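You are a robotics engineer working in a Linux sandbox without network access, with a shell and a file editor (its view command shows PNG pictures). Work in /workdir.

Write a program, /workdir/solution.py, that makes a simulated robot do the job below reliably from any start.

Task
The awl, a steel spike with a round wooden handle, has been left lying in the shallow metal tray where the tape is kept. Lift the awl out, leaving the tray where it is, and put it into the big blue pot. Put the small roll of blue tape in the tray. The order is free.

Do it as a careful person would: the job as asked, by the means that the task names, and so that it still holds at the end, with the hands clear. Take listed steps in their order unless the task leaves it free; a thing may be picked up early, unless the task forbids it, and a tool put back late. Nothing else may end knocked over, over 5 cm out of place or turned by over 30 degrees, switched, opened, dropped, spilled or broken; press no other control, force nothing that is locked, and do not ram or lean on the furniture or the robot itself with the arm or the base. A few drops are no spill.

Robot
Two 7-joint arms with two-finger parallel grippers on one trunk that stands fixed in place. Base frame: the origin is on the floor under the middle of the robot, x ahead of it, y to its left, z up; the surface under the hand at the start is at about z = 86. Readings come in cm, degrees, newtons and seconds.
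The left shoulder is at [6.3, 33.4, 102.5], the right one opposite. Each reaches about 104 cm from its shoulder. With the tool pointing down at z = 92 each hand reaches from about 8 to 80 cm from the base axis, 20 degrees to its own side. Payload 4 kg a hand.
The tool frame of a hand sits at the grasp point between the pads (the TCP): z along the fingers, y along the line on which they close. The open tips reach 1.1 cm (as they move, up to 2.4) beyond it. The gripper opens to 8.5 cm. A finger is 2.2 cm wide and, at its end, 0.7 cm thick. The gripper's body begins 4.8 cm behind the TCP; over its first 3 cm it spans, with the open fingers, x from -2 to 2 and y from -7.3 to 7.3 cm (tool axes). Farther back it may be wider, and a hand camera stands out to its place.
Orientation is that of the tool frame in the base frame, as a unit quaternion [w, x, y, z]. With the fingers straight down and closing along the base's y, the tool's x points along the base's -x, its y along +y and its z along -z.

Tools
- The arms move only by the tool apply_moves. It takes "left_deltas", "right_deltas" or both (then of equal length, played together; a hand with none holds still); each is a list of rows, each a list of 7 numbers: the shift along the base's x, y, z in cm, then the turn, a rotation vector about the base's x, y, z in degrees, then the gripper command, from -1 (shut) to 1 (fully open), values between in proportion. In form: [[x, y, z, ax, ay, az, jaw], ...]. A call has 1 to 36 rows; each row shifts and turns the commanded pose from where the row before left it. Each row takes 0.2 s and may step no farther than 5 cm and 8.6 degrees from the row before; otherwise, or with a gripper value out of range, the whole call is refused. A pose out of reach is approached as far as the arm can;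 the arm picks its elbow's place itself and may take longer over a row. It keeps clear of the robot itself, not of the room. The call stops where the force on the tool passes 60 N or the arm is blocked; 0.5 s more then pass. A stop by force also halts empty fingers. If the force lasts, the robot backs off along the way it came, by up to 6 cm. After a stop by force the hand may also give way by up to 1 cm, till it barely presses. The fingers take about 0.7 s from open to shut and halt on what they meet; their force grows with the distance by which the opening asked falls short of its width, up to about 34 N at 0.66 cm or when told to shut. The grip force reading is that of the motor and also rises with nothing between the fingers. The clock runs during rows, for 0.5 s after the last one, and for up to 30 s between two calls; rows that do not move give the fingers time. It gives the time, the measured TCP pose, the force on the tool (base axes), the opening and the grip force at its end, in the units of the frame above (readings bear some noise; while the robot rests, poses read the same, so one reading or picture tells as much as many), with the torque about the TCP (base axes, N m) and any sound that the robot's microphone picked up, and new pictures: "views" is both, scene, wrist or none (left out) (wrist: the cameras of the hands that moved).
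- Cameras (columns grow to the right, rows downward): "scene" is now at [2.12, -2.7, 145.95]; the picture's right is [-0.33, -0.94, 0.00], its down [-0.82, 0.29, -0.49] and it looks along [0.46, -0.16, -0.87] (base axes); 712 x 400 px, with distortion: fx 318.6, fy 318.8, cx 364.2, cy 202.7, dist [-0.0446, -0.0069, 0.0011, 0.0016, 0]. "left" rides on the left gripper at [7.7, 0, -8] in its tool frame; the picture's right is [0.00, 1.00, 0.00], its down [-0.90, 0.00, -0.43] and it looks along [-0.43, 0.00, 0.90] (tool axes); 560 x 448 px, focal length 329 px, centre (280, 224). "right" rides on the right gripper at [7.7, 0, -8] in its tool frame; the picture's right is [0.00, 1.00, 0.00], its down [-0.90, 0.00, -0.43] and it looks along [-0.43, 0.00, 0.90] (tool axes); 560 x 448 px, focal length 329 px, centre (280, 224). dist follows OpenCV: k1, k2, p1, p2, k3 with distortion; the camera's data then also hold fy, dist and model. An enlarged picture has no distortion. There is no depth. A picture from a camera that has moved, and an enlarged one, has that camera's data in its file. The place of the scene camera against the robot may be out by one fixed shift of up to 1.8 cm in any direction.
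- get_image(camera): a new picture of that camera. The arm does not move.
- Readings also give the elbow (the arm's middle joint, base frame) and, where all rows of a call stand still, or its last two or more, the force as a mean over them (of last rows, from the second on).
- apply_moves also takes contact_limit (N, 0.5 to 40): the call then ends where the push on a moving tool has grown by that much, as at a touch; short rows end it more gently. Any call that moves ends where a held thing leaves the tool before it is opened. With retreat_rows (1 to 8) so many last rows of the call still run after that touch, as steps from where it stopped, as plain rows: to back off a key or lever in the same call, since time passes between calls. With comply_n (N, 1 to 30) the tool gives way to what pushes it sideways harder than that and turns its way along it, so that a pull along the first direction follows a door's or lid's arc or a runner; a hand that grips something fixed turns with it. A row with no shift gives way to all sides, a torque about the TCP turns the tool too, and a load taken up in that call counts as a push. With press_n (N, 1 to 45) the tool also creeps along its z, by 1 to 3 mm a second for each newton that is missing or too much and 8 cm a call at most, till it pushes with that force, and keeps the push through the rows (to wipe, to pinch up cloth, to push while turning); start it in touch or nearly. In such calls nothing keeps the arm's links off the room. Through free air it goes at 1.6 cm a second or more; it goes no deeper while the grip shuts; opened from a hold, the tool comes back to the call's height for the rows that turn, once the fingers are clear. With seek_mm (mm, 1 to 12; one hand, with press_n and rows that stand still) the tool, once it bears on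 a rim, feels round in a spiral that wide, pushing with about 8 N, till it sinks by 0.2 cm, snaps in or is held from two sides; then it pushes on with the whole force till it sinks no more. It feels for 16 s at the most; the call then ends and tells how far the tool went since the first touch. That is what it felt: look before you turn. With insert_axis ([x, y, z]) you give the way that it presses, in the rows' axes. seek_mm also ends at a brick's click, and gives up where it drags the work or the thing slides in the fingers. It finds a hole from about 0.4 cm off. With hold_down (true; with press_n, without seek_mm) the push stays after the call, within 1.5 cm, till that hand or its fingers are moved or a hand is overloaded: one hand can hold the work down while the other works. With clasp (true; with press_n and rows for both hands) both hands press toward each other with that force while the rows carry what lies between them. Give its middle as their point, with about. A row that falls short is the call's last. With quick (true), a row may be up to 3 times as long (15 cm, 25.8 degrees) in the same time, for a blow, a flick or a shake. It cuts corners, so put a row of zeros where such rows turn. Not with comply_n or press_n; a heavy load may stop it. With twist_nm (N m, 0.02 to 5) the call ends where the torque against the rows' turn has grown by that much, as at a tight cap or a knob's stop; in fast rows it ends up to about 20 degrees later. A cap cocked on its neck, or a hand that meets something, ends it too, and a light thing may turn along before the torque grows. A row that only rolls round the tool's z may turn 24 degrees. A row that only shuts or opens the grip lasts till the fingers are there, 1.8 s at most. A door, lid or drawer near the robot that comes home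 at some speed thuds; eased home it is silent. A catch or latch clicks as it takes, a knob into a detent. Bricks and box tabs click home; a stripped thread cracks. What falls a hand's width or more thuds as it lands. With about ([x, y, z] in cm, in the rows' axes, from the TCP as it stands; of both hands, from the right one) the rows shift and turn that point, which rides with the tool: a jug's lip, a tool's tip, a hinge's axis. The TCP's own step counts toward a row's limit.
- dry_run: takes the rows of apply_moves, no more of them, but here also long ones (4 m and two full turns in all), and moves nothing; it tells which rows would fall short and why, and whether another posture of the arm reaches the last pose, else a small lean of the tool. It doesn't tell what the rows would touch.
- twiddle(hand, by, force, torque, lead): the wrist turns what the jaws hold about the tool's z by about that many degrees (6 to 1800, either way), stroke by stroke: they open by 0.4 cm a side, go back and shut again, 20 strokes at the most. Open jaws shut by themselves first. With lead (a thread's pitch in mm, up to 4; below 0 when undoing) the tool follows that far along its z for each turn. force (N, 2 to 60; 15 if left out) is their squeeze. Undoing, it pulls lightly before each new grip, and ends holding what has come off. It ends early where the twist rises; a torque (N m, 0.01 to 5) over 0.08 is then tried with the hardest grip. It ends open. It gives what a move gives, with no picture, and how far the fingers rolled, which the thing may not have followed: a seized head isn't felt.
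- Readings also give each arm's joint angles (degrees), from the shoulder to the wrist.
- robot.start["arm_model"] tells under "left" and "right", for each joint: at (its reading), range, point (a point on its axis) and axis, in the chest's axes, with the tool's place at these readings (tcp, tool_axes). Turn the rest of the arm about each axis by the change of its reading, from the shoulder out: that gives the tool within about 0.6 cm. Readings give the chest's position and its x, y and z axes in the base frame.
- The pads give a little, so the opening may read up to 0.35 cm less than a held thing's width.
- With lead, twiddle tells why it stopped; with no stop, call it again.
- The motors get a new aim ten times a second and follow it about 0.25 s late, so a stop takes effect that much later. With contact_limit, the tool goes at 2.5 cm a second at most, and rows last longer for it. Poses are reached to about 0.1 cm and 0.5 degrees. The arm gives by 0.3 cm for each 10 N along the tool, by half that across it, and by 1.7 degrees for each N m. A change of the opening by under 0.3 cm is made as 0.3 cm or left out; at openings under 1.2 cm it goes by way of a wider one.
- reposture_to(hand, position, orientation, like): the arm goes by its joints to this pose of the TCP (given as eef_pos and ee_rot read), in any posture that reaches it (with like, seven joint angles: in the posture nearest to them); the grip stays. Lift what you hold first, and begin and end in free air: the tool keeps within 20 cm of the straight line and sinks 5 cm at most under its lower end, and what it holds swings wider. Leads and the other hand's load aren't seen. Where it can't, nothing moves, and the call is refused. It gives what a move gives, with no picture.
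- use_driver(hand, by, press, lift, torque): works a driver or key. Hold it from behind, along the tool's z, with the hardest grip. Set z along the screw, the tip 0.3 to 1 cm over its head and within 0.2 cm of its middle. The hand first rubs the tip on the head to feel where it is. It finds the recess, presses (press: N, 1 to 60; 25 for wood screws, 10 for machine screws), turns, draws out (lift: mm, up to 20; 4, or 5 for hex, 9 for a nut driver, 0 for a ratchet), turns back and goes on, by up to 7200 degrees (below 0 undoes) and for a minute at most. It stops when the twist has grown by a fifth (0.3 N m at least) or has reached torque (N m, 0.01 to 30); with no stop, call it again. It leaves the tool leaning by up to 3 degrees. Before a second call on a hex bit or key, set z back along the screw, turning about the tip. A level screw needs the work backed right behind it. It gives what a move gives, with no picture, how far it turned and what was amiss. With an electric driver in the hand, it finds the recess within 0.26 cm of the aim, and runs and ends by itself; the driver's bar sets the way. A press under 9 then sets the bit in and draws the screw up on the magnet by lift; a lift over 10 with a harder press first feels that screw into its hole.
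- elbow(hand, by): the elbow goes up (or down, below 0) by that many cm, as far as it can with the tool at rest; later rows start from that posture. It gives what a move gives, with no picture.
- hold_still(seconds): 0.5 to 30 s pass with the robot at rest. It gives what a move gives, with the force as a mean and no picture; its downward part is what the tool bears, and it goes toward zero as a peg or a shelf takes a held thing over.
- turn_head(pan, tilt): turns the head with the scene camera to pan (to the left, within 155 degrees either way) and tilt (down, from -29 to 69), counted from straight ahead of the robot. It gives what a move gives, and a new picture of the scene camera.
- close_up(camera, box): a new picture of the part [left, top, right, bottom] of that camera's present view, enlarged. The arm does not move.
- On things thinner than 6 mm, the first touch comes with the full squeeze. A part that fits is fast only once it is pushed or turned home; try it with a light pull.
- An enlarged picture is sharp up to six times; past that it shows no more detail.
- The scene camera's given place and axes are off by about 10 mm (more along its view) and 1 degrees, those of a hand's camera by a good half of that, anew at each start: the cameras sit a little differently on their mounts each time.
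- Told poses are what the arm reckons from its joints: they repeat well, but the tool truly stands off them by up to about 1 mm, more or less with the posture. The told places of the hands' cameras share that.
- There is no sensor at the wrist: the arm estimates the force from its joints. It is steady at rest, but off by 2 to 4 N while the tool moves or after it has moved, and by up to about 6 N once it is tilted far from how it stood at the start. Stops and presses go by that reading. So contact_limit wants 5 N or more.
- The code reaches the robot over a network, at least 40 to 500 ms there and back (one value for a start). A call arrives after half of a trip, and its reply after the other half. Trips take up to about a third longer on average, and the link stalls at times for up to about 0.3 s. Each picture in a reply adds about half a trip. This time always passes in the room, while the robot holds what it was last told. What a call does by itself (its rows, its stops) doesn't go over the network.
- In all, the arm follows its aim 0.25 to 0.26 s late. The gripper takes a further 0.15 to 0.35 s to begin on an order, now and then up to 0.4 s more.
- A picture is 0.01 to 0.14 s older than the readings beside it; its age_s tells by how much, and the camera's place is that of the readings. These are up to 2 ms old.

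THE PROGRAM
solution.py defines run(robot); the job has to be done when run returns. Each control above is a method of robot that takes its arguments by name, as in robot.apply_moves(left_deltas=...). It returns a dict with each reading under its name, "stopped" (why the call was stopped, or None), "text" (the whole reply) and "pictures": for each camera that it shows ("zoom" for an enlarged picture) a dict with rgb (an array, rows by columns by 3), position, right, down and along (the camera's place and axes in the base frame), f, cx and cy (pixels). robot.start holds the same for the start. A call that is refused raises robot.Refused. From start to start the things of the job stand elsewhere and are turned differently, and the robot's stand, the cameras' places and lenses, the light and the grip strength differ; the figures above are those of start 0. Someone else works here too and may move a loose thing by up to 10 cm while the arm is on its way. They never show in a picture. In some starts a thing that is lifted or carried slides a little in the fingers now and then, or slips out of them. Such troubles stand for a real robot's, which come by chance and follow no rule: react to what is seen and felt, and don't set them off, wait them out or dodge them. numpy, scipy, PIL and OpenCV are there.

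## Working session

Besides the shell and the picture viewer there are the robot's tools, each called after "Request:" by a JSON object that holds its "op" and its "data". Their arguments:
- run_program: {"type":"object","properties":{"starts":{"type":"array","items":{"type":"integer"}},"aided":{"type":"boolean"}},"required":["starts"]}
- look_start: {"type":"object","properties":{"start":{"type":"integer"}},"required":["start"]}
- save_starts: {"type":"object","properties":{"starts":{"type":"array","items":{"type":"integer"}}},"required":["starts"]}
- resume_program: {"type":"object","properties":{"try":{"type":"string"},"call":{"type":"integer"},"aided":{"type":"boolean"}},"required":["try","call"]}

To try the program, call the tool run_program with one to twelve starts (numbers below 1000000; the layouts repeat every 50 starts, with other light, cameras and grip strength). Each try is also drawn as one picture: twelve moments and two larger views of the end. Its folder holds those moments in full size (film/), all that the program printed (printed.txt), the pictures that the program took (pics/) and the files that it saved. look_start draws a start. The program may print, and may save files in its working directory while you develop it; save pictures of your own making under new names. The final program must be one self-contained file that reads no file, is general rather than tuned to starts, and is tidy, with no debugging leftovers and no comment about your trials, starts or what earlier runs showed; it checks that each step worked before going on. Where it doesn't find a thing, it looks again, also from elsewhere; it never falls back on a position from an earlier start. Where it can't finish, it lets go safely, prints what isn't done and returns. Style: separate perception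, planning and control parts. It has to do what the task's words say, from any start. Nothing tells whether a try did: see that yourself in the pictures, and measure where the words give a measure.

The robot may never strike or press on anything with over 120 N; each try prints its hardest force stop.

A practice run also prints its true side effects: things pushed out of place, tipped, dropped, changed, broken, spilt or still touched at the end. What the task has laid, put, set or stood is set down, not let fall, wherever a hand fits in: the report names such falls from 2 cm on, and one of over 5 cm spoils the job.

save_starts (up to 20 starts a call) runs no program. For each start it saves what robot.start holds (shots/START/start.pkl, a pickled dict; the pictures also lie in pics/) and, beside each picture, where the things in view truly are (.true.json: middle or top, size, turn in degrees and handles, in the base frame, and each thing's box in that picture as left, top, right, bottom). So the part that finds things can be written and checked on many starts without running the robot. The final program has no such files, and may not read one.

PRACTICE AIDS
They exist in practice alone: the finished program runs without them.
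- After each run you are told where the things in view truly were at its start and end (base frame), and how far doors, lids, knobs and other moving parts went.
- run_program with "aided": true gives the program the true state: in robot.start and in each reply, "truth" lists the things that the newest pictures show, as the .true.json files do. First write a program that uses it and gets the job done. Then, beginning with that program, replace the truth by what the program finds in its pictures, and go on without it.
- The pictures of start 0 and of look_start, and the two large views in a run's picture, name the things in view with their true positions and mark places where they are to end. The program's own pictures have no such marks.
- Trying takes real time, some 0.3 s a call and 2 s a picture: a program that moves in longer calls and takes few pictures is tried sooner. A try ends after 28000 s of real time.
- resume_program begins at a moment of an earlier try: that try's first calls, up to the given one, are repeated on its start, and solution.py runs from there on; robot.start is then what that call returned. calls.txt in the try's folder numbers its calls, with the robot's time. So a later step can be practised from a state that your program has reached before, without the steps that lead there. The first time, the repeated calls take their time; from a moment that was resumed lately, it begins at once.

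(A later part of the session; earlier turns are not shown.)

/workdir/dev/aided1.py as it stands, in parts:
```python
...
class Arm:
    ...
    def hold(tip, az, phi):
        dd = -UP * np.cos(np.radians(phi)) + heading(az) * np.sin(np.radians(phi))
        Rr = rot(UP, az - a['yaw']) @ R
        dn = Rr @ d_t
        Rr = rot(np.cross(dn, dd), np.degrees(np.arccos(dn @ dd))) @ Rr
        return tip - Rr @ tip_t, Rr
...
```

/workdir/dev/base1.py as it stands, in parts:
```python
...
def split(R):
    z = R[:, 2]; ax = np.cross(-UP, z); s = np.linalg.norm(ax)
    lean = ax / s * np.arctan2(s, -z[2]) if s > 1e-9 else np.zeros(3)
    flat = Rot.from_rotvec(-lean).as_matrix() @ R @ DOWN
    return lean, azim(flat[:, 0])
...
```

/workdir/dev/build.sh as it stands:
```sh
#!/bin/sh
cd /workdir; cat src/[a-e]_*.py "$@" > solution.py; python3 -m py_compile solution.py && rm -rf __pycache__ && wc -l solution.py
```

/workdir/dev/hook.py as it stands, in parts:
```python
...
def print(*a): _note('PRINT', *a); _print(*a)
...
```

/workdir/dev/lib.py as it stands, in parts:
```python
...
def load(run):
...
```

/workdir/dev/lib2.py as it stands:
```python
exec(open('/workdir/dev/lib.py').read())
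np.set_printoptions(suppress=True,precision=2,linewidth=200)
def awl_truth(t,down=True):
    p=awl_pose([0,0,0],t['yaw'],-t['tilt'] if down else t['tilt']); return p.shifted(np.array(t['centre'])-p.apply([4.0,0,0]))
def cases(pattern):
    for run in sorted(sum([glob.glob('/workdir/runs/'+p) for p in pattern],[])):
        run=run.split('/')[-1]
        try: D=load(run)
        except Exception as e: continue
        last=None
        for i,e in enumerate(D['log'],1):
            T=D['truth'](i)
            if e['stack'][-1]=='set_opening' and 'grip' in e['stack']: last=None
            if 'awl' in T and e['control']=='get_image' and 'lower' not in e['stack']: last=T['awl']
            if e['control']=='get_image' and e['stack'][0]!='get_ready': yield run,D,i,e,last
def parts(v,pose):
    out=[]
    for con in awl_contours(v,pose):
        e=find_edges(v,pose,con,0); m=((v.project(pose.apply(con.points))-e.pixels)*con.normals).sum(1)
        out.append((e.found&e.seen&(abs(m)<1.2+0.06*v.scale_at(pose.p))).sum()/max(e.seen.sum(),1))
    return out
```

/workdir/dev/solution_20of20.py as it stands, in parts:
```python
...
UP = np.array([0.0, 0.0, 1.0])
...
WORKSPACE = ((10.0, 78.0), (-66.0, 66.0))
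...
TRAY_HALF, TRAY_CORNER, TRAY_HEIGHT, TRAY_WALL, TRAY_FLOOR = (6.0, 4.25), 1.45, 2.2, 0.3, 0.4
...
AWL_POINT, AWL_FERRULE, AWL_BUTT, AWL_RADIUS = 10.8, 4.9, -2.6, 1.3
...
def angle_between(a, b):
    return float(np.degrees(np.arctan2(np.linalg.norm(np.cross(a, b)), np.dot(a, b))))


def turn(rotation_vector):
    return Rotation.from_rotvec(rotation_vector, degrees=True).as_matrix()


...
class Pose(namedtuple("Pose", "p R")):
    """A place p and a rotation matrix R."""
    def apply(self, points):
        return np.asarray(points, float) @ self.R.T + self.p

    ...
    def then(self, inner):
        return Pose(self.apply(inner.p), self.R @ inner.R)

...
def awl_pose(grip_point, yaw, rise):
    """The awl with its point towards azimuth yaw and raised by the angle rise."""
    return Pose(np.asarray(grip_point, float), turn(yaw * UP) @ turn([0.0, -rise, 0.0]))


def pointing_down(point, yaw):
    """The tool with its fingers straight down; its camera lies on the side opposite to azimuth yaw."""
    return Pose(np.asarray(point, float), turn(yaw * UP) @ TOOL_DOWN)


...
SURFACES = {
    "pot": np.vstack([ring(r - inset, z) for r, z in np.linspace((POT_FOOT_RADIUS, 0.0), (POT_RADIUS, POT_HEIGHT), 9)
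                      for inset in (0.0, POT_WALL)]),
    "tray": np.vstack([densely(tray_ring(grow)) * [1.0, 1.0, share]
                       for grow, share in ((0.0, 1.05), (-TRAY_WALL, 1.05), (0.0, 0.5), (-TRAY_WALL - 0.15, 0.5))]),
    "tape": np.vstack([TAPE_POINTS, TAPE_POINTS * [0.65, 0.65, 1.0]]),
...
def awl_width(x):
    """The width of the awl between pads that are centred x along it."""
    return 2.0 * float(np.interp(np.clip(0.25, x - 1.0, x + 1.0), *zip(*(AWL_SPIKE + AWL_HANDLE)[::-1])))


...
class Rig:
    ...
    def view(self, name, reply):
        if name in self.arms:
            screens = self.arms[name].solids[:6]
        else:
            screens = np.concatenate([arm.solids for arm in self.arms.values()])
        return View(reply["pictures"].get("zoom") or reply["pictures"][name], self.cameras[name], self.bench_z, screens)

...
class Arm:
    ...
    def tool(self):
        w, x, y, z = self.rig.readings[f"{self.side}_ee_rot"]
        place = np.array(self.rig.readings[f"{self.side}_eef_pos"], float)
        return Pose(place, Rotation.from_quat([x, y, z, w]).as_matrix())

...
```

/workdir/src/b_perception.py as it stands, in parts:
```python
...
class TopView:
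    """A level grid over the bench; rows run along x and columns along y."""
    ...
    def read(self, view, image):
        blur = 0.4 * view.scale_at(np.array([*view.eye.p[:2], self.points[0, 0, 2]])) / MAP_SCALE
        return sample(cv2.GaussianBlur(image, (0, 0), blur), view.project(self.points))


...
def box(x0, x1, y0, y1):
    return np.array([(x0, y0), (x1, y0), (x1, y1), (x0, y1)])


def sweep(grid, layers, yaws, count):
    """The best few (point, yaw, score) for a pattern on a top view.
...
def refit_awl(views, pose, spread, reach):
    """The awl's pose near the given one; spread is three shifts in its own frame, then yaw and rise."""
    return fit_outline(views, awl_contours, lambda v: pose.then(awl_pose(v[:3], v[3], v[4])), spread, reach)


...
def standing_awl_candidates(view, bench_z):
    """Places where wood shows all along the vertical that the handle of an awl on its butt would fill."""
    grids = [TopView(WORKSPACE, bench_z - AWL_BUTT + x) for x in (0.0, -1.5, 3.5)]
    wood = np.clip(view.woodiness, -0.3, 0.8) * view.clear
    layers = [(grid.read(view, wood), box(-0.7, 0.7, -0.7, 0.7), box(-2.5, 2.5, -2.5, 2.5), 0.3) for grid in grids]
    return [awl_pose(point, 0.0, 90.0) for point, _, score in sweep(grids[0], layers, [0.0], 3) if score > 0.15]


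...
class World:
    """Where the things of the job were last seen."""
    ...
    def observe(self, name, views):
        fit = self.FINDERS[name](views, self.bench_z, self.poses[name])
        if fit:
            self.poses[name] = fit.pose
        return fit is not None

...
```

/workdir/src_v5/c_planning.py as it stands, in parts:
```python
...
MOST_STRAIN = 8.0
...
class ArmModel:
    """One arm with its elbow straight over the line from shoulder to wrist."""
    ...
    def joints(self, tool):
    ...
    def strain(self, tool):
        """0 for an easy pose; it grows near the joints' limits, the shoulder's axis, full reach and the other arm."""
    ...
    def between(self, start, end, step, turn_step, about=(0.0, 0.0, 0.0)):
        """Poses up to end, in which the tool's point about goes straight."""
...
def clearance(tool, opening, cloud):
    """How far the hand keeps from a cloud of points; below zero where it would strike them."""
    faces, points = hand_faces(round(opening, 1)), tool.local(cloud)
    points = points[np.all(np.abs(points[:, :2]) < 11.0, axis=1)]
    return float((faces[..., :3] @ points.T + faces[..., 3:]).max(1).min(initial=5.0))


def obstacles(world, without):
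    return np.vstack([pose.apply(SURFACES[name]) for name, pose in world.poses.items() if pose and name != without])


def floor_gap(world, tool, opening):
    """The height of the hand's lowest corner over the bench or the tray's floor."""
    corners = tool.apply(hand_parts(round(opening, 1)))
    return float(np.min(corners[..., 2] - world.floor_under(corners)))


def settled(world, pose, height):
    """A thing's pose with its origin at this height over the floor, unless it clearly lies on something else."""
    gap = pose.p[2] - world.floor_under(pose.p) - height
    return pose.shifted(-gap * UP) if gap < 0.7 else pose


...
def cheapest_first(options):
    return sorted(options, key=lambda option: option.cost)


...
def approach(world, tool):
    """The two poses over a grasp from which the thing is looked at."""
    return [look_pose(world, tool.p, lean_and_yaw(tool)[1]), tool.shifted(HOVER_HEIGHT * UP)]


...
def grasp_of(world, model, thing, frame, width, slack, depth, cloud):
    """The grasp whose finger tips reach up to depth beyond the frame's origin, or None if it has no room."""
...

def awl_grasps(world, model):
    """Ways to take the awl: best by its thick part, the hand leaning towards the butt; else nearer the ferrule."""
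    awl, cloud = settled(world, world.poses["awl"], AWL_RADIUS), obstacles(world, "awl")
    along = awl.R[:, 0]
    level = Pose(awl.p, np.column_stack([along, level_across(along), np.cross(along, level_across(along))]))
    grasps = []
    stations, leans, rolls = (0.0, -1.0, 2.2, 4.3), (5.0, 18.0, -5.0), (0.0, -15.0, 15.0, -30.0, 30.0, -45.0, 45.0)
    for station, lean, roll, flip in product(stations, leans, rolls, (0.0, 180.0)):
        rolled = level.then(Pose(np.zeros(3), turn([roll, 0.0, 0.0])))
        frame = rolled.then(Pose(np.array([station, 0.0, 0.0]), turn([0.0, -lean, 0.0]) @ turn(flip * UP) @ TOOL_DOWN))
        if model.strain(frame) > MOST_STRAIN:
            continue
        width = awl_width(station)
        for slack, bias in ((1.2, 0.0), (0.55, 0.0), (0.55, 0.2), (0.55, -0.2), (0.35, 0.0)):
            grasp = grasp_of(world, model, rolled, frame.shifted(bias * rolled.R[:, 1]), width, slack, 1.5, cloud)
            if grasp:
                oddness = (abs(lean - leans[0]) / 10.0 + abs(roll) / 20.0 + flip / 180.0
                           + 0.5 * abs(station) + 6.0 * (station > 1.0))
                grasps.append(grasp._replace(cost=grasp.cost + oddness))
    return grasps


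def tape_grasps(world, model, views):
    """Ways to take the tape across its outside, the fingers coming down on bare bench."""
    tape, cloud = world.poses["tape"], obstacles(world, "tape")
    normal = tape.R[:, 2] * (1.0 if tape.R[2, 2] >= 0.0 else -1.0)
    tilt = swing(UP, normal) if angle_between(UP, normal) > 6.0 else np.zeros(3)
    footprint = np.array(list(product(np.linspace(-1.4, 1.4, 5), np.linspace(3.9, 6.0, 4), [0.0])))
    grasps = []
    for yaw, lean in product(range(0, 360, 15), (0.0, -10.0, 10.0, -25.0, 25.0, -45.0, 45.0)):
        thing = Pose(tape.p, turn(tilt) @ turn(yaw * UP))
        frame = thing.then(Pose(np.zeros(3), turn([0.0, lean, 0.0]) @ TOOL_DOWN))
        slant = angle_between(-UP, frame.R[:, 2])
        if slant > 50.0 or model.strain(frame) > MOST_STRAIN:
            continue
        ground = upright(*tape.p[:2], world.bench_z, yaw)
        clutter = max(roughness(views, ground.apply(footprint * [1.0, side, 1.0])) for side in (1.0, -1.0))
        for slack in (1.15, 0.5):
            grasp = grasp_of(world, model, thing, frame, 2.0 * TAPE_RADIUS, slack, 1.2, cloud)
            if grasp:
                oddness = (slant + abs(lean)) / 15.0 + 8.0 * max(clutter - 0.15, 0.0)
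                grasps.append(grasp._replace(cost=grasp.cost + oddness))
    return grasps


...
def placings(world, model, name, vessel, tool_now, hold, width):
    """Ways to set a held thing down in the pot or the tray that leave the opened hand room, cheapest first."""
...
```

```bash
cd /workdir && python3 - <<'EOF'
p='src/b_perception.py'; s=open(p).read()
s=s.replace('''    grids = [TopView(WORKSPACE, bench_z - AWL_BUTT + x) for x in (0.0, -1.5, 3.5)]
    wood = np.clip(view.woodiness, -0.3, 0.8) * view.clear
    layers = [(grid.read(view, wood), box(-0.7, 0.7, -0.7, 0.7), box(-2.5, 2.5, -2.5, 2.5), 0.3) for grid in grids]
    return [awl_pose(point, 0.0, 90.0) for point, _, score in sweep(grids[0], layers, [0.0], 3) if score > 0.15]
''','''    grids = [TopView(WORKSPACE, bench_z + TRAY_FLOOR / 2.0 - AWL_BUTT + x) for x in (0.0, -1.5, AWL_FERRULE)]
    wood = np.clip(view.woodiness, -0.3, 0.8) * view.clear
    layers = [(grid.read(view, wood), box(-0.6, 0.6, -0.6, 0.6), box(-2.5, 2.5, -2.5, 2.5), 0.3) for grid in grids]
    return [awl_pose(point, 0.0, 90.0) for point, _, score in sweep(grids[0], layers, [0.0], 3) if score > 0.15]
''')
open(p,'w').write(s)
p='src/c_planning.py'; s=open(p).read()
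s=s.replace('''def awl_grasps(world, model):
    """Ways to take the awl: best by its thick part, the hand leaning towards the butt; else nearer the ferrule."""
''','''def lying_awl_grasps(world, model):
    """Ways to take the awl: best by its thick part, the hand leaning towards the butt; else nearer the ferrule."""
''')
s=s.replace('''def tape_grasps(world, model, views):''','''def standing_awl_grasps(world, model):
    """Ways to take an awl that stands on its butt: aslant from above, with the camera away from the spike."""
    point, cloud = settled(world, world.poses["awl"], -AWL_BUTT).p, obstacles(world, "awl")
    grasps = []
    for yaw, slack in product(range(0, 360, 15), (1.5, 0.6)):
        frame = pointing_down(point, yaw).then(Pose(np.zeros(3), turn([0.0, -45.0, 0.0])))
        if model.strain(frame) < MOST_STRAIN:
            grasps.append(grasp_of(world, model, awl_pose(point, yaw, 90.0), frame, awl_width(0.0), slack, 1.0, cloud))
    return list(filter(None, grasps))


def awl_grasps(world, model):
    stands = angle_between(UP, world.poses["awl"].R[:, 0]) < 20.0
    return standing_awl_grasps(world, model) if stands else lying_awl_grasps(world, model)


def tape_grasps(world, model, views):''')
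open(p,'w').write(s)
EOF
cat > dev/t3.py <<'EOF'
exec(open('/workdir/dev/lib2.py').read())
D=load('027_start1053')
w=World(D['z']); v=D['view'](82)
for n in ('pot','tray','tape'): w.observe(n,[v])
print(w.observe('awl',[D['view'](85)]), w.poses['awl'])
for side in ('left','right'):
    m=ArmModel(D['start'],side)
    gs=cheapest_first(awl_grasps(w,m)); print(side,len(gs))
    for g in gs[:4]:
        awl=g.tool.then(g.hold)
        print('  %.2f'%g.cost,g.tool.p,'z',g.tool.R[:,2],'x',g.tool.R[:,0],'open',g.opening,'point in tool',g.hold.apply([AWL_POINT,0,0]),m.joints(g.tool).round())
        way=m.between(*approach(w,g.tool),0.5,2)+m.between(approach(w,g.tool)[1],g.tool,0.5,2)
        print('     clear of awl',min(clearance(t,g.opening,awl.apply(SURFACES['awl'])) for t in way))
        for ves in ('pot','tray'):
            P=placings(w,m,'awl',ves,g.tool,g.hold,g.width); print('     ',ves,len(P),[(round(p.cost,1),p.tool.R[:,2].round(2),round(floor_gap(w,p.tool,g.width),2)) for p in P[:2]])
EOF
python3 dev/t3.py
```

```text
True Pose(p=array([45.74, 10.18, 88.6 ]), R=array([[-0.  ,  0.  , -1.  ],
       [-0.01,  1.  ,  0.  ],
       [ 1.  ,  0.01, -0.  ]]))
left 14
  0.44 [44.85  9.94 90.  ] z [ 0.68  0.18 -0.71] x [-0.68 -0.18 -0.71] open 5.6 point in tool [-7.64  0.   -6.34] [ 58.  27.   0. 125.  78.  44.  39.]
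     clear of awl 1.4999999997806834
      pot 0 []
      tray 2 [(0.1, array([-0.  , -0.61, -0.79]), -0.16), (0.7, array([ 0.  ,  0.61, -0.79]), -0.16)]
  0.65 [44.85  9.94 90.  ] z [ 0.68  0.18 -0.71] x [-0.68 -0.18 -0.71] open 3.8 point in tool [-7.64  0.   -6.34] [ 58.  27.   0. 125.  78.  44.  39.]
     clear of awl 0.5999999998899415
      pot 0 []
      tray 2 [(0.1, array([-0.  , -0.61, -0.79]), -0.16), (0.7, array([ 0.  ,  0.61, -0.79]), -0.16)]
  1.14 [44.82 10.18 90.  ] z [ 0.71  0.   -0.71] x [-0.71  0.   -0.71] open 5.6 point in tool [-7.64  0.   -6.34] [ 53.  23.   0. 135. 103.  36.  31.]
     clear of awl 1.4999999997806834
      pot 0 []
      tray 2 [(0.1, array([-0.  , -0.61, -0.79]), -0.16), (0.7, array([ 0.  ,  0.61, -0.79]), -0.16)]
  1.35 [44.94  9.72 90.  ] z [ 0.61  0.35 -0.71] x [-0.61 -0.35 -0.71] open 3.8 point in tool [-7.64  0.   -6.34] [ 60.  32.   0. 115.  61.  54.  43.]
     clear of awl 0.5999999998899401
      pot 0 []
      tray 2 [(0.1, array([-0.  , -0.61, -0.79]), -0.16), (0.7, array([ 0.  ,  0.61, -0.79]), -0.16)]
right 12
  0.09 [44.82 10.18 90.  ] z [ 0.71  0.   -0.71] x [-0.71  0.   -0.71] open 5.6 point in tool [-7.64  0.   -6.34] [ 69.  38.   0. 101.  68.  45.  59.]
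     clear of awl 1.499999999780683
      pot 0 []
      tray 1 [(0.0, array([ 0.  ,  0.61, -0.79]), -0.16)]
  0.52 [44.85 10.42 90.  ] z [ 0.68 -0.18 -0.71] x [-0.68  0.18 -0.71] open 5.6 point in tool [-7.64 -0.   -6.34] [70. 43.  0. 89. 56. 59. 60.]
     clear of awl 1.4999999997806839
      pot 0 []
      tray 1 [(0.0, array([ 0.  ,  0.61, -0.79]), -0.16)]
  0.57 [44.82 10.18 90.  ] z [ 0.71  0.   -0.71] x [-0.71  0.   -0.71] open 3.8 point in tool [-7.64  0.   -6.34] [ 69.  38.   0. 101.  68.  45.  59.]
     clear of awl 0.5999999998899386
      pot 0 []
      tray 1 [(0.0, array([ 0.  ,  0.61, -0.79]), -0.16)]
  0.75 [44.85 10.42 90.  ] z [ 0.68 -0.18 -0.71] x [-0.68  0.18 -0.71] open 3.8 point in tool [-7.64 -0.   -6.34] [70. 43.  0. 89. 56. 59. 60.]
     clear of awl 0.5999999998899401
      pot 0 []
      tray 1 [(0.0, array([ 0.  ,  0.61, -0.79]), -0.16)]
```

```bash
cd /workdir && ls dev && sed -n 78,86p runs/027_start1053/calls.txt | cut -c1-200; grep -l "arm_model" dev/*.py
```

```text
a1.py
a10.py
a11.py
a12.py
a13.py
a2.py
a3.py
a4.py
a5.py
a6.py
a7.py
a8.py
a9.py
aided1.py
b1.py
b10.py
b11.py
b12.py
b13.py
b14.py
b15.py
b2.py
b3.py
b4.py
b5.py
b6.py
b7.py
b8.py
b9.py
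base1.py
build.sh
c1.py
c2.py
c3.py
c4.py
c5.py
c6.py
c6s.py
c7.py
d1.py
d10.py
d2.py
d3.out
d3.py
d4.py
d5.py
d6.py
d7.py
d8.py
d9.py
drop.py
ends.png
feat.py
fp.pkl
hook.py
inhand.pkl
left.py
lib.py
lib2.py
low.py
m1.png
m2.png
m3.png
meas.py
meas2.py
mont.py
rel.py
show.py
slips.py
solution_20of20.py
sum.py
summ.py
t.png
t1.py
t2.py
t3.py
t4.py
t5.py
t6.py
t7.py
tile.py
78 97.7 s apply_moves
79 99.3 s apply_moves
80 99.4 s dry_run
81 102.6 s apply_moves
82 102.7 s get_image
83 104.6 s dry_run
84 108.5 s apply_moves
85 108.6 s get_image
86 110.1 s dry_run
dev/solution_20of20.py
```

```bash
cd /workdir && python3 - <<'EOF'
import pickle
D=pickle.load(open('runs/027_start1053/log.pkl','rb'))
print(list(D['start'])); print(list(D['log'][81]['reply']))
am=D['start']['arm_model']
import numpy as np
def plain(x):
    if isinstance(x,dict): return {k:plain(v) for k,v in x.items()}
    if isinstance(x,(list,tuple,np.ndarray)): return [plain(v) for v in x]
    return x.item() if hasattr(x,'item') else x
open('dev/resume1053.py','w').write(f'''

_run2 = run
def run(robot):
    robot.start.setdefault("arm_model", {plain(am)!r})
    _run2(robot)
''')
EOF
dev/build.sh dev/hook.py dev/resume1053.py
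```

```text
['stopped', 'text', 'time', 'left_eef_pos', 'left_ee_rot', 'left_ft_force', 'left_wrist_torque', 'left_gripper_width', 'left_finger_force', 'left_joint angles', 'left_elbow', 'right_eef_pos', 'right_ee_rot', 'right_ft_force', 'right_wrist_torque', 'right_gripper_width', 'right_finger_force', 'right_joint angles', 'right_elbow', 'chest position', 'chest axes', 'head pan, tilt', 'truth', 'pictures', 'arm_model']
['stopped', 'text', 'taken', 'truth', 'pictures']
1483 solution.py
```

Request:
{"op": "resume_program", "data": {"try": "027_start1053", "call": 82, "aided": true}}

```text
start 1053: the program ran to its end; ended at 395 s after 206 calls; force stops 0; side effects: none; picture: runs/028_start1053/film.png
truly, at the start (base frame, cm): awl middle [44.6, 7.0, 88.1], turned -91.0 degrees; slop pot middle [46.6, -33.0, 91.0], turned -169.0 degrees; insulating tape middle [57.8, 39.5, 86.9], turned -125.0 degrees; scrap tray top [44.0, 10.0, 86.4], turned -90.0 degrees; scrap tray middle [44.0, 10.0, 87.1], turned -90.0 degrees; mixing cup middle [67.0, -31.0, 89.0], turned -90.0 degrees; wire brush middle [59.6, 3.0, 87.8], turned -87.0 degrees; stirring stick middle [64.0, -41.0, 86.1], turned -15.0 degrees; sponge middle [75.0, 24.0, 87.6]
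truly, at the end (base frame, cm): awl middle [46.6, -33.0, 91.1], turned 87.0 degrees; slop pot middle [46.6, -32.9, 91.0], turned -170.0 degrees; insulating tape middle [44.3, 10.4, 87.3], turned -121.0 degrees; scrap tray top [44.5, 10.3, 86.4], turned -86.0 degrees; foam offcut middle [56.0, 66.0, 86.5], turned -90.0 degrees; water jug middle [67.0, -57.0, 93.2], turned 10.0 degrees; stirring stick middle [64.0, -41.0, 86.1], turned -15.0 degrees; foam offcut middle [60.0, 61.9, 86.5], turned -90.0 degrees; right bench drawer middle [50.1, -44.7, 73.9], slid to 0.0 (shut 0.0, open 33.0)
truly, parts that move: middle bench drawer slides from 0 (shut) to 330 (open) mm: 0 at the start, 0 to 0 on the way, 0 at the end; right bench drawer slides from 0 (shut) to 330 (open) mm: 0 at the start, 0 to 0 on the way, 0 at the end; left bench drawer slides from 0 (shut) to 330 (open) mm: 0 at the start, 0 to 0 on the way, 0 at the end
Trying again: the awl would not go into the tray.
Trying again: the awl had to be laid down for a better grip.
Done: the awl is in the pot and the tape lies in the tray.
```

```bash
cd /workdir && cp dev/solution_20of20.py solution.py; python3 dev/show.py 028_start1053 12 140 | cut -c1-230
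```

```text
14 apply_mov park>travel>move t123.5 r [ 30. -44. 114.] w8.51 F[ 2  0 -1] q[ 1 -8 22 96  3 92 70] 
15 look  [awl [45.7, 10.1, 93.2] 2.0 90] [pot [46.6, -33.0, 91.0] -169.0 0] [tape [57.8, 39.5, 86.9] -125.0 0]
       cal 85.7 [498, 461, 699]
16 look scene
       find pot 1 ([46.56, -32.87, 85.7], 'x', [1.0, 0.0, 0.0], 's0.94 v1.00') 0.0s
       find tray 1 ([43.87, 10.13, 85.7], 'x', [0.0, 1.0, 0.0], 's0.75 v1.00') 1.0s
       find tape 1 ([57.7, 39.63, 86.72], 'x', [-0.04, -0.04, 1.0], 's1.00 v1.00') 0.0s
       find pot 1 ([46.56, -32.87, 85.7], 'x', [1.0, 0.0, 0.0], 's0.94 v1.00') 0.0s
18 apply_mov search_awl>look_down_at>bring_up>travel>move t133.0 r [ 43.9  10.1 108.8] w8.51 F[ 1 -1 -1] q[ 44  40 -14  43   9  99  46] 
19 look right [tray [44.0, 10.0, 87.1] -90.0 0]
       find awl 1 None 1.5s
21 apply_mov search_awl>look_down_at>bring_up>travel>move t138.2 r [ 46.6 -32.7 108.6] w8.51 F[ 1  0 -1] q[ 4 13  4 84 -1 83 51] 
22 look right
       find pot 1 ([46.67, -32.75, 85.7], 'x', [1.0, 0.0, 0.0], 's0.95 v1.00') 0.0s
       find awl 1 None 1.5s
24 apply_mov search_awl>look_down_at>bring_up>travel>move t142.7 r [ 33.  -12.2 108.7] w8.51 F[ 1  1 -1] q[ 24   4 -14  94   1  81  49] 
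25 look right
       find awl 1 None 1.5s
27 apply_mov search_awl>look_down_at>bring_up>travel>move t146.9 r [ 52.9 -11.9 108.8] w8.51 F[1 0 0] q[21 29 -6 61  3 91 48] 
28 look right
       find awl 1 None 1.5s
30 apply_mov search_awl>look_down_at>bring_up>travel>move t151.6 r [ 33.1 -36.1 108.7] w8.51 F[ 1  0 -1] q[  1  -6   7 104   1  81  49] 
31 look right
       find awl 1 None 1.5s
33 apply_mov search_awl>look_down_at>bring_up>travel>move t155.7 r [ 52.9 -36.  108.7] w8.51 F[ 0 -1 -1] q[ 1 22  7 72 -2 86 52] 
34 look right
       find awl 1 None 1.4s
36 apply_mov search_awl>look_down_at>bring_up>travel>move t160.7 r [ 33.   12.  108.7] w8.51 F[ 0 -1  0] q[ 50  31 -17  58   9  92  45] 
37 look right
       find awl 1 ([45.56, 10.3, 88.88], 'x', [-0.0, -0.01, 1.0], 's0.93 v0.98') 1.4s
39 apply_mov take>hover>bring_up>travel>move t165.6 r [ 44.7  10.3 102.6] w8.51 F[0 1 1] q[ 36  43 -31  52  20  90 121] 
40 look scene
41 look right
       find awl 2 ([45.72, 10.05, 88.47], 'x', [0.01, -0.01, 1.0], 's0.91 v1.00') 0.0s
       find tray 2 ([43.82, 9.96, 85.7], 'x', [0.01, 1.0, 0.0], 's0.83 v1.00') 0.0s
43 apply_mov take>hover>move t168.5 r [44.8 10.  93.2] w5.63 F[ 3 -2  2] q[ 64  35  -7 100  68  50  62] 
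44 look scene
45 look right
       find awl 2 ([46.02, 9.94, 88.6], 'x', [0.02, -0.01, 1.0], 's0.86 v0.84') 0.0s
46 apply_mov take>grip>move t169.6 r [45.1 10.  92.6] w5.63 F[ 1 -1  1] q[ 64  36  -7 100  68  50  62] 
47 apply_mov take>grip>feel_towards t171.8 r [45.1 10.  89.6] w5.63 F[ 0 -2  4] q[ 64  38  -6 101  71  48  57] 
48 apply_mov take>grip>set_opening t173.6 r [45.1 10.  89.6] w2.53 F[ 0 -3  2] q[ 64  38  -6 102  72  47  57] 
49 apply_mov take>move t174.9 r [45.1  9.9 94.4] w2.53 F[ 3 -2  0] q[63 34 -8 99 66 51 65] 
51 apply_mov set_down>move t180.1 r [43.8 10.3 92.9] w2.53 F[ 1 -2 -2] q[  3  40 -48 100  -2  25  56] 
52 look scene [awl [43.6, 6.1, 92.7] -91.0 46]
53 look right [awl [43.6, 6.0, 92.7] -91.0 46]
54 look scene [awl [43.7, 6.0, 92.7] -91.0 46]
       in hand awl ([43.52, 7.49, 93.56], 'shift', [-0.01, -0.19, -0.18], 'turn', [0.0, -20.0, -1.0], 's0.85 v0.56')
       find tray 3 ([43.87, 10.12, 85.7], 'x', [0.01, 1.0, 0.0], 's0.68 v0.65') 0.0s
55 apply_mov set_down>move t183.8 r [43.8 10.2 92.9] w2.53 F[-1 -2 -1] q[  3  40 -48 100  -2  25  56] 
57 apply_mov set_down>move t185.6 r [44.1 10.  92.8] w2.53 F[ 0 -3 -2] q[-16  60 -67 110  -1   8  72] 
58 look scene [awl [43.9, 6.1, 91.1] -91.0 48]
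59 look right
60 look scene
       in hand awl ([43.77, 7.0, 91.31], 'shift', [0.16, -0.09, -0.09], 'turn', [-0.0, 15.0, -0.0], 's0.83 v0.56')
       find tray 3 ([43.82, 10.08, 85.7], 'x', [-0.0, 1.0, 0.0], 's0.71 v0.48') 0.0s
61 apply_mov set_down>move t189.0 r [44.1 10.  92.8] w2.53 F[ 0 -3 -2] q[-16  60 -67 110  -1   8  71] 
63 apply_mov set_down>move t190.5 r [44.1 10.3 93.1] w2.53 F[ 1 -2 -1] q[ -4  46 -55 102  -3  22  62] 
64 look scene [awl [44.0, 6.2, 92.4] -90.0 46]
65 look right
66 look scene
       in hand awl ([43.84, 7.3, 93.11], 'shift', [-0.12, 0.02, 0.04], 'turn', [-0.0, -10.0, 1.0], 's0.87 v0.55')
       find tray 3 ([43.83, 10.11, 85.7], 'x', [0.01, 1.0, 0.0], 's0.69 v0.54') 0.0s
67 apply_mov set_down>move t194.0 r [44.1 10.3 93. ] w2.53 F[ 2 -1 -1] q[ -4  46 -55 102  -3  22  62] 
69 apply_mov set_down>move t195.4 r [44.1 10.1 92.8] w2.53 F[ 1 -1 -1] q[-13  55 -64 108  -2  12  69] 
70 look scene [awl [44.0, 6.2, 91.4] -90.0 47]
71 look right
72 look scene
       in hand awl ([43.85, 7.04, 91.16], 'shift', [0.16, 0.01, -0.05], 'turn', [-0.0, 16.0, -0.0], 's0.83 v0.55')
       find tray 3 ([43.82, 10.09, 85.7], 'x', [0.0, 1.0, 0.0], 's0.69 v0.49') 0.0s
73 apply_mov set_down>move t198.8 r [44.1 10.2 92.9] w2.53 F[ 1 -2 -2] q[-13  55 -64 108  -2  12  69] 
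75 apply_mov set_down>move t200.5 r [44.1 10.5 93. ] w2.53 F[ 0 -2  0] q[  4  40 -46  98  -4  28  58] 
76 look scene [awl [44.0, 6.3, 92.9] -90.0 46]
77 look right
78 look scene
       in hand awl ([43.86, 7.46, 93.39], 'shift', [-0.12, 0.07, 0.05], 'turn', [0.0, -15.0, -0.0], 's0.86 v0.55')
       find tray 3 ([43.83, 10.12, 85.7], 'x', [0.01, 1.0, 0.0], 's0.73 v0.65') 0.0s
79 apply_mov set_down>move t204.0 r [44.1 10.5 93. ] w2.53 F[-1 -1 -1] q[  4  41 -46  98  -4  28  58] 
81 apply_mov set_down>move t205.5 r [44.  10.2 92.9] w2.53 F[ 0 -2 -1] q[-12  53 -62 107  -6  13  70] 
82 look scene [awl [43.9, 6.2, 91.6] -90.0 47]
83 look right
84 look scene
       in hand awl ([43.72, 7.1, 91.24], 'shift', [0.14, -0.05, -0.04], 'turn', [0.0, 17.0, 0.0], 's0.82 v0.56')
       find tray 3 ([43.82, 10.1, 85.7], 'x', [0.01, 1.0, 0.0], 's0.68 v0.49') 0.0s
85 apply_mov set_down>move t209.0 r [44.  10.3 92.9] w2.53 F[ 0 -2 -1] q[-11  53 -62 107  -6  13  70] 
       PRINT Trying again: the awl would not go into the tray.
86 apply_mov put_back>move t216.8 r [44.5  9.9 94.1] w2.53 F[ 1 -1 -1] q[ 34  27 -20 102  23  25  60] 
87 apply_mov put_back>move t220.4 r [45.1  9.9 92.1] w2.53 F[ 1 -2  1] q[ 67  36  -2 101  67  47  62] 
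88 apply_mov put_back>feel_towards t222.4 r [45.1  9.9 89.6] w2.53 F[2 0 1] q[ 67  38  -1 102  70  45  58] 
89 apply_mov put_back>release>set_opening t223.9 r [45.1  9.9 89.6] w3.58 F[ 2 -2  2] q[ 67  38  -1 102  69  45  59] 
90 apply_mov park>travel>rise>move t226.9 r [ 45.1   9.9 102.6] w3.55 F[ 0 -2 -1] q[ 37  42 -26  53  17  88 123] 
92 apply_mov park>travel>move t232.7 r [ 29.9 -43.9 113.6] w8.48 F[-1 -1 -1] q[-10  -8  12  97   2  90  72] 
93 look scene [awl [45.7, 10.0, 93.2] -1.0 90]
       find pot 1 ([46.57, -32.87, 85.7], 'x', [1.0, 0.0, 0.0], 's0.94 v1.00') 0.0s
       find tray 1 ([43.89, 10.11, 85.7], 'x', [0.01, 1.0, 0.0], 's0.77 v1.00') 0.0s
       find tape 1 ([57.71, 39.64, 86.74], 'x', [-0.05, -0.05, 1.0], 's1.00 v1.00') 0.0s
       find pot 1 ([46.57, -32.87, 85.7], 'x', [1.0, 0.0, 0.0], 's0.94 v1.00') 0.0s
95 apply_mov search_awl>look_down_at>bring_up>travel>move t238.2 r [ 44.1  10.3 108.8] w8.48 F[ 1  0 -1] q[ 41  41 -22  41  15 100  43] 
96 look right
       find awl 1 None 1.4s
98 apply_mov search_awl>look_down_at>bring_up>travel>move t240.8 r [ 43.9  10.1 108.7] w8.48 F[ 0  0 -1] q[ 40  40 -23  43  14  99  43] 
99 look right
       find awl 1 None 1.4s
101 apply_mov search_awl>look_down_at>bring_up>travel>move t245.2 r [ 46.5 -33.  108.8] w8.48 F[ 0 -1 -2] q[-6 13 -7 84  1 83 49] 
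102 look right
       find pot 1 ([46.74, -32.78, 85.7], 'x', [1.0, 0.0, 0.0], 's1.00 v1.00') 0.0s
       find awl 1 None 1.5s
104 apply_mov search_awl>look_down_at>bring_up>travel>move t249.0 r [ 33.  -11.9 108.7] w8.48 F[ 2 -2  0] q[ 15   6 -25  94   3  81  47] 
105 look right
       find awl 1 None 1.5s
107 apply_mov search_awl>look_down_at>bring_up>travel>move t252.7 r [ 53.  -12.  108.7] w8.48 F[ 0 -1 -1] q[ 14  30 -18  61   9  91  44] 
108 look right
       find awl 1 None 1.4s
110 apply_mov search_awl>look_down_at>bring_up>travel>move t257.3 r [ 33.1 -36.  108.7] w8.48 F[ 0  0 -1] q[-11  -5  -4 104   0  81  51] 
111 look right
       find awl 1 None 1.5s
113 apply_mov search_awl>look_down_at>bring_up>travel>move t261.3 r [ 52.9 -36.1 108.8] w8.48 F[ 0 -1  0] q[-7 22 -5 71  2 87 48] 
114 look right
       find awl 1 None 1.5s
116 apply_mov search_awl>look_down_at>bring_up>travel>move t267.3 r [ 33.1  12.1 108.6] w8.48 F[ 0  0 -2] q[ 45  33 -28  58  15  93  40] 
117 look right
       find awl 1 ([45.56, 10.17, 88.86], 'x', [-0.01, -0.01, 1.0], 's0.87 v0.97') 1.5s
119 apply_mov take>hover>bring_up>park>travel>move t273.6 r [ 29.9 -44.  113.6] w8.48 F[0 0 1] q[-8 -8 15 97  2 91 72] 
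121 apply_mov take>hover>bring_up>travel>move t278.8 l [ 44.6  10.  102.8] w8.51 F[0 0 0] q[ 27  20  -5  85   2  75 133] 
122 look scene
123 look left
       find awl 2 ([45.89, 10.12, 88.24], 'x', [0.04, 0.01, 1.0], 's0.87 v1.00') 0.0s
       find tray 2 ([43.91, 10.11, 85.7], 'x', [-0.0, 1.0, 0.0], 's0.87 v1.00') 0.0s
125 apply_mov take>hover>move t281.9 l [45.   9.8 93.1] w5.63 F[1 2 1] q[ 80  25  28 124  64  35  55] 
126 look scene
127 look left
       find awl 2 ([46.33, 10.2, 88.3], 'x', [-0.17, -0.04, 0.98], 's0.82 v0.81') 0.0s
128 apply_mov take>grip>move t282.9 l [45.5 10.  92.6] w5.63 F[-1  1  1] q[ 79  25  29 124  66  33  54] 
129 apply_mov take>grip>feel_towards t285.1 l [45.4 10.  89.7] w5.63 F[1 2 1] q[ 79  30  30 126  70  29  47] 
130 apply_mov take>grip>set_opening t286.7 l [45.4 10.  89.7] w2.53 F[1 1 2] q[ 79  30  29 126  70  29  47] 
131 apply_mov take>move t288.2 l [45.3  9.9 94.5] w2.53 F[ 2  2 -1] q[ 78  22  26 122  62  37  59] 
133 apply_mov set_down>move t293.2 l [44.1  9.9 93. ] w2.53 F[0 0 0] q[ -2  25 -11 114 -48  47 117] 
134 look scene [awl [44.0, 13.8, 93.1] 91.0 62]
135 look left
136 look scene
       in hand awl ([43.89, 13.23, 93.03], 'shift', [0.27, 0.09, 0.11], 'turn', [-0.0, -7.0, 1.0], 's0.90 v0.52')
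       find tray 3 ([43.83, 10.11, 85.7], 'x', [-0.0, 1.0, 0.0], 's0.70 v0.59') 0.0s
137 apply_mov set_down>lower>move t297.1 l [43.9  9.8 92.9] w2.53 F[0 0 0] q[ -8  29 -14 115 -54  50 128] 
138 apply_mov set_down>lower>feel_towards t300.1 l [43.9  9.8 88.8] w2.53 F[1 0 2] q[ -9  34 -15 117 -58  45 135] stopped in row 12 (left hand): the force on the tool changed by as much as was asked; the commanded pose now lies on
139 apply_mov set_down>release>set_opening t301.7 l [43.9  9.8 88.9] w3.55 F[1 0 0] q[ -9  34 -15 117 -58  45 135] 
140 apply_mov set_down>move t303.1 l [43.9 12.  91. ] w3.55 F[ 0 -1  0] q[-11  31 -14 116 -54  49 132] 
       PRINT Trying again: the awl had to be laid down for a better grip.
141 apply_mov park>travel>rise>move t306.0 l [ 43.9  11.9 102.8] w3.55 F[0 0 0] q[26 18 -4 88  1 74 61] 
```

```bash
cd /workdir && cat > dev/t2.py <<'EOF'
exec(open('/workdir/dev/lib2.py').read())
T=np.array([45.7,10.1,89.1])
def cands(view,bench_z,xs,r,R):
    grids = [TopView(WORKSPACE, bench_z +0.2- AWL_BUTT + x) for x in xs]
    wood = np.clip(view.woodiness, -0.3, 0.8) * view.clear
    layers = [(grid.read(view, wood), box(-r, r, -r, r), box(-R, R, -R, R), 0.3) for grid in grids]
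    return sweep(grids[0], layers, [0.0], 3)
for run,idx in (('027_start1053',(82,85,88,106,110)),('028_start1053',(16,19,37,41,96,99,117,123))):
  D=load(run)
  for i in idx:
    v=D['view'](i)
    f=refit_awl([v],awl_pose(T,0,90),(1,1,.4,6,8),0.6); print(i,'   true',f.pose.p,f.pose.R[:,0],'%.2f %.2f'%f[1:])
    for xs,r,R in (((0,-1.5,4.9),.6,2.5),((0,4.9),.6,2.5),((0,4.9),.4,2.0),((-0.5,4.6),.5,2.5)):
        h=cands(v,D['z'],xs,r,R); k=int(np.argmin([np.linalg.norm(p-T) for p,_,_ in h])); p,_,s=h[k]
        o=''
        for reach in (0.6,1.0):
            f=refit_awl([v],awl_pose(p,0,90),(1,1,.4,6,8),reach); o+=' | %s %.2f'%(f.pose.p-T,f.support)
        print('      ',xs,r,R,k,p-T,'%.2f'%s,o)
EOF
python3 dev/t2.py; python3 - <<'EOF'
import pickle,glob,numpy as np
vs=[]
for run in sorted(glob.glob('/workdir/runs/01[5-9]*')+glob.glob('/workdir/runs/027*')):
    try: D=pickle.load(open(run+'/log.pkl','rb'))
    except Exception: continue
    for n,t in D['notes']:
        if t.startswith('in hand awl') and 'None' not in t: vs.append((float(t.split(" v")[-1][:4]),run.split('/')[-1],n))
print(len(vs),sorted(vs)[:12])
EOF
```

```text
82    true [45.71 10.17 88.99] [0.01 0.03 1.  ] 0.71 1.00
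       (0, -1.5, 4.9) 0.6 2.5 0 [-28.5  -39.1   -0.22] 2.12  | [-28.52 -39.41  -0.09] 0.56 | [-28.54 -39.42  -0.02] 0.54
       (0, 4.9) 0.6 2.5 2 [-1.3  -0.5  -0.22] 0.95  | [-1.04 -0.22  0.79] 0.79 | [-1.03 -0.21  0.82] 0.78
       (0, 4.9) 0.4 2.0 2 [-1.1  -0.3  -0.22] 0.98  | [-0.86 -0.15  0.71] 0.79 | [-0.85 -0.15  0.72] 0.79
       (-0.5, 4.6) 0.5 2.5 2 [-1.1  -0.3  -0.72] 1.04  | [-0.82 -0.17  0.37] 0.80 | [-0.82 -0.17  0.36] 0.79
85    true [45.73 10.18 88.64] [ 0.   -0.01  1.  ] 0.81 1.00
       (0, -1.5, 4.9) 0.6 2.5 0 [ 0.1  -0.1  -0.22] 17.30  | [ 0.04  0.08 -0.5 ] 0.83 | [ 0.14  0.17 -2.02] 0.56
       (0, 4.9) 0.6 2.5 0 [ 0.1   0.1  -0.22] 6.66  | [ 0.04  0.08 -0.47] 0.83 | [ 0.09  0.16 -1.19] 0.67
       (0, 4.9) 0.4 2.0 0 [-0.3   0.1  -0.22] 5.44  | [ 0.    0.08 -0.66] 0.84 | [-0.02  0.07 -1.12] 0.78
       (-0.5, 4.6) 0.5 2.5 0 [-0.1  -0.1  -0.72] 6.74  | [ 0.03  0.07 -0.75] 0.84 | [-0.02  0.06 -1.58] 0.73
88    true [45.65 10.33 89.03] [ 0.   -0.01  1.  ] 0.87 1.00
       (0, -1.5, 4.9) 0.6 2.5 0 [-0.1  -0.3  -0.22] 0.30  | [-0.05  0.22 -0.12] 0.88 | [-0.05  0.22 -0.12] 0.87
       (0, 4.9) 0.6 2.5 0 [-0.1  -0.1  -0.22] 0.96  | [-0.05  0.22 -0.11] 0.87 | [-0.05  0.22 -0.11] 0.87
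       (0, 4.9) 0.4 2.0 0 [-0.1  -0.3  -0.22] 0.58  | [-0.05  0.22 -0.12] 0.88 | [-0.05  0.22 -0.12] 0.87
       (-0.5, 4.6) 0.5 2.5 0 [-0.1  -0.5  -0.72] 0.80  | [-0.04  0.18 -0.25] 0.89 | [-0.04  0.19 -0.24] 0.88
106    true [45.78 10.17 88.9 ] [ 0.01 -0.02  1.  ] 0.92 0.91
       (0, -1.5, 4.9) 0.6 2.5 1 [-0.5   0.1  -0.22] 1.55  | [-0.24  0.24  0.24] 0.88 | [-0.09  0.17  0.12] 0.93
       (0, 4.9) 0.6 2.5 1 [-0.5   0.1  -0.22] 1.40  | [-0.24  0.24  0.24] 0.88 | [-0.09  0.17  0.12] 0.93
       (0, 4.9) 0.4 2.0 1 [-0.7   0.3  -0.22] 1.41  | [-0.37  0.32  0.43] 0.85 | [-0.38  0.32  0.44] 0.86
       (-0.5, 4.6) 0.5 2.5 1 [-0.5   0.1  -0.72] 1.69  | [-0.17  0.19  0.05] 0.85 | [-0.18  0.2   0.04] 0.85
110    true [45.8  10.15 89.05] [ 0.   -0.01  1.  ] 0.90 1.00
       (0, -1.5, 4.9) 0.6 2.5 0 [-0.3  -0.1  -0.22] 1.07  | [0.08 0.06 0.  ] 0.91 | [ 0.09  0.06 -0.01] 0.90
       (0, 4.9) 0.6 2.5 0 [-0.5   0.1  -0.22] 1.29  | [0.06 0.08 0.08] 0.92 | [0.06 0.08 0.08] 0.90
       (0, 4.9) 0.4 2.0 0 [-0.5   0.1  -0.22] 1.39  | [0.06 0.08 0.08] 0.92 | [0.06 0.08 0.08] 0.90
       (-0.5, 4.6) 0.5 2.5 0 [-0.5  -0.1  -0.72] 1.52  | [-0.61 -0.06 -1.73] 0.45 | [ 0.05  0.07 -0.15] 0.85
16    true [45.63 10.26 88.69] [0.03 0.   1.  ] 0.75 1.00
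       (0, -1.5, 4.9) 0.6 2.5 0 [-28.7 -39.1  -0.6] 2.06  | [-28.69 -39.37  -0.35] 0.56 | [-28.71 -39.36  -0.35] 0.54
       (0, 4.9) 0.6 2.5 2 [-1.3 -0.3 -0.6] 0.88  | [-1.03 -0.07  0.43] 0.80 | [-1.03 -0.07  0.43] 0.79
       (0, 4.9) 0.4 2.0 2 [-1.3 -0.1 -0.6] 0.94  | [-1.04 -0.07  0.35] 0.79 | [-1.02 -0.06  0.44] 0.79
       (-0.5, 4.6) 0.5 2.5 2 [-1.1 -0.3 -1.1] 0.94  | [-0.8  -0.01  0.08] 0.76 | [-0.8  -0.01  0.1 ] 0.74
19    true [45.58 10.27 88.78] [-0.01  0.01  1.  ] 0.86 1.00
       (0, -1.5, 4.9) 0.6 2.5 0 [ 0.5 -1.3 -0.6] 0.06  | [ 1.04 -1.54 -1.11] 0.65 | [ 1.04 -1.48 -1.18] 0.69
       (0, 4.9) 0.6 2.5 0 [-0.1 -0.3 -0.6] 0.32  | [-0.11  0.13 -0.49] 0.87 | [-0.11  0.13 -0.48] 0.88
       (0, 4.9) 0.4 2.0 2 [-1.7  7.1 -0.6] 0.15  | [-1.8   7.31 -1.08] 0.27 | [-1.82  7.34 -0.97] 0.25
       (-0.5, 4.6) 0.5 2.5 0 [-0.1 -0.5 -1.1] 0.23  | [-0.09  0.09 -0.64] 0.86 | [-0.09  0.09 -0.63] 0.88
37    true [45.7  10.22 88.63] [ 0.01 -0.01  1.  ] 0.92 0.98
       (0, -1.5, 4.9) 0.6 2.5 1 [-0.5  0.1 -0.6] 0.39  | [-0.14  0.2  -0.22] 0.93 | [-0.13  0.2  -0.23] 0.93
       (0, 4.9) 0.6 2.5 1 [-0.7  0.3 -0.6] 0.67  | [-0.38  0.32 -0.05] 0.87 | [-0.35  0.31 -0.01] 0.91
       (0, 4.9) 0.4 2.0 1 [-0.7  0.5 -0.6] 0.69  | [-0.39  0.33 -0.04] 0.89 | [-0.41  0.35  0.01] 0.90
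       (-0.5, 4.6) 0.5 2.5 1 [-0.5  0.1 -1.1] 0.82  | [-0.22  0.23 -0.32] 0.86 | [-0.22  0.23 -0.33] 0.86
41    true [45.73 10.05 88.45] [ 0.01 -0.01  1.  ] 0.91 1.00
       (0, -1.5, 4.9) 0.6 2.5 0 [-0.5 -0.1 -0.6] 0.75  | [-0.03 -0.04 -0.54] 0.93 | [-0.04 -0.05 -0.55] 0.91
       (0, 4.9) 0.6 2.5 0 [-0.5 -0.3 -0.6] 0.97  | [-0.03 -0.06 -1.04] 0.80 | [-0.03 -0.06 -1.06] 0.79
       (0, 4.9) 0.4 2.0 0 [-0.5 -0.3 -0.6] 1.42  | [-0.03 -0.06 -1.04] 0.80 | [-0.03 -0.06 -1.06] 0.79
       (-0.5, 4.6) 0.5 2.5 0 [-0.5 -0.3 -1.1] 1.31  | [ 0.01 -0.06 -1.17] 0.80 | [ 0.03 -0.07 -1.23] 0.80
96    true [45.6  10.18 88.9 ] [-0.01  0.01  1.  ] 0.86 1.00
       (0, -1.5, 4.9) 0.6 2.5 0 [ 0.5 -1.5 -0.6] 0.06  | [ 0.99 -1.57 -0.83] 0.71 | [ 1.02 -1.72 -1.33] 0.75
       (0, 4.9) 0.6 2.5 0 [-0.1 -0.3 -0.6] 0.31  | [-0.08  0.03 -0.38] 0.86 | [-0.08  0.03 -0.37] 0.87
       (0, 4.9) 0.4 2.0 2 [-0.1  7.1 -0.6] 0.17  | [-0.22  7.42 -0.65] 0.30 | [-0.22  7.41 -0.75] 0.22
       (-0.5, 4.6) 0.5 2.5 0 [-0.1 -0.7 -1.1] 0.23  | [-0.06 -0.03 -0.58] 0.84 | [-0.06 -0.03 -0.58] 0.85
99    true [45.6  10.11 88.79] [-0.01  0.01  1.  ] 0.87 1.00
       (0, -1.5, 4.9) 0.6 2.5 0 [ 0.5 -1.7 -0.6] 0.07  | [ 1.   -1.79 -0.83] 0.48 | [ 1.08 -1.8  -1.18] 0.63
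       (0, 4.9) 0.6 2.5 0 [-0.1 -0.5 -0.6] 0.35  | [-0.08 -0.04 -0.47] 0.88 | [-0.08 -0.04 -0.48] 0.88
       (0, 4.9) 0.4 2.0 1 [-1.9  6.9 -0.6] 0.17  | [-1.77  7.09 -0.83] 0.22 | [-1.72  7.02 -0.71] 0.25
       (-0.5, 4.6) 0.5 2.5 0 [-0.1 -0.7 -1.1] 0.26  | [-0.07 -0.09 -0.64] 0.87 | [-0.07 -0.09 -0.64] 0.87
117    true [45.75 10.04 88.48] [ 0.01 -0.01  1.  ] 0.89 0.97
       (0, -1.5, 4.9) 0.6 2.5 1 [-0.5  0.1 -0.6] 0.42  | [-0.13  0.06 -0.27] 0.86 | [-0.15  0.08 -0.22] 0.87
       (0, 4.9) 0.6 2.5 1 [-0.7  0.1 -0.6] 0.68  | [-0.35  0.18 -0.04] 0.87 | [-0.23  0.13 -0.09] 0.89
       (0, 4.9) 0.4 2.0 1 [-0.7  0.3 -0.6] 0.72  | [-0.34  0.17 -0.06] 0.85 | [-0.33  0.18 -0.03] 0.85
       (-0.5, 4.6) 0.5 2.5 1 [-0.5  0.1 -1.1] 0.84  | [-0.19  0.08 -0.32] 0.85 | [-0.19  0.09 -0.31] 0.85
123    true [45.9  10.12 88.22] [0.04 0.01 1.  ] 0.87 1.00
       (0, -1.5, 4.9) 0.6 2.5 0 [-0.5 -0.1 -0.6] 0.76  | [ 0.06 -0.02 -0.74] 0.83 | [ 0.05 -0.02 -0.84] 0.82
       (0, 4.9) 0.6 2.5 0 [-0.5 -0.3 -0.6] 1.02  | [ 0.04 -0.03 -0.86] 0.84 | [ 0.04 -0.03 -0.86] 0.82
       (0, 4.9) 0.4 2.0 0 [-0.5 -0.1 -0.6] 1.62  | [ 0.06 -0.02 -0.74] 0.83 | [ 0.05 -0.02 -0.84] 0.82
       (-0.5, 4.6) 0.5 2.5 0 [-0.5 -0.3 -1.1] 1.42  | [ 0.09 -0.02 -1.03] 0.83 | [ 0.1  -0.01 -1.04] 0.83
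140 [(0.79, '017_start129', 41), (0.79, '017_start152', 41), (0.81, '017_start129', 36), (0.81, '017_start152', 36), (0.83, '015_start101', 36), (0.83, '015_start101', 41), (0.83, '017_start123', 36), (0.83, '017_start123', 41), (0.83, '027_start1084', 36), (0.83, '027_start1084', 41), (0.84, '016_start116', 36), (0.85, '016_start116', 41)]
```

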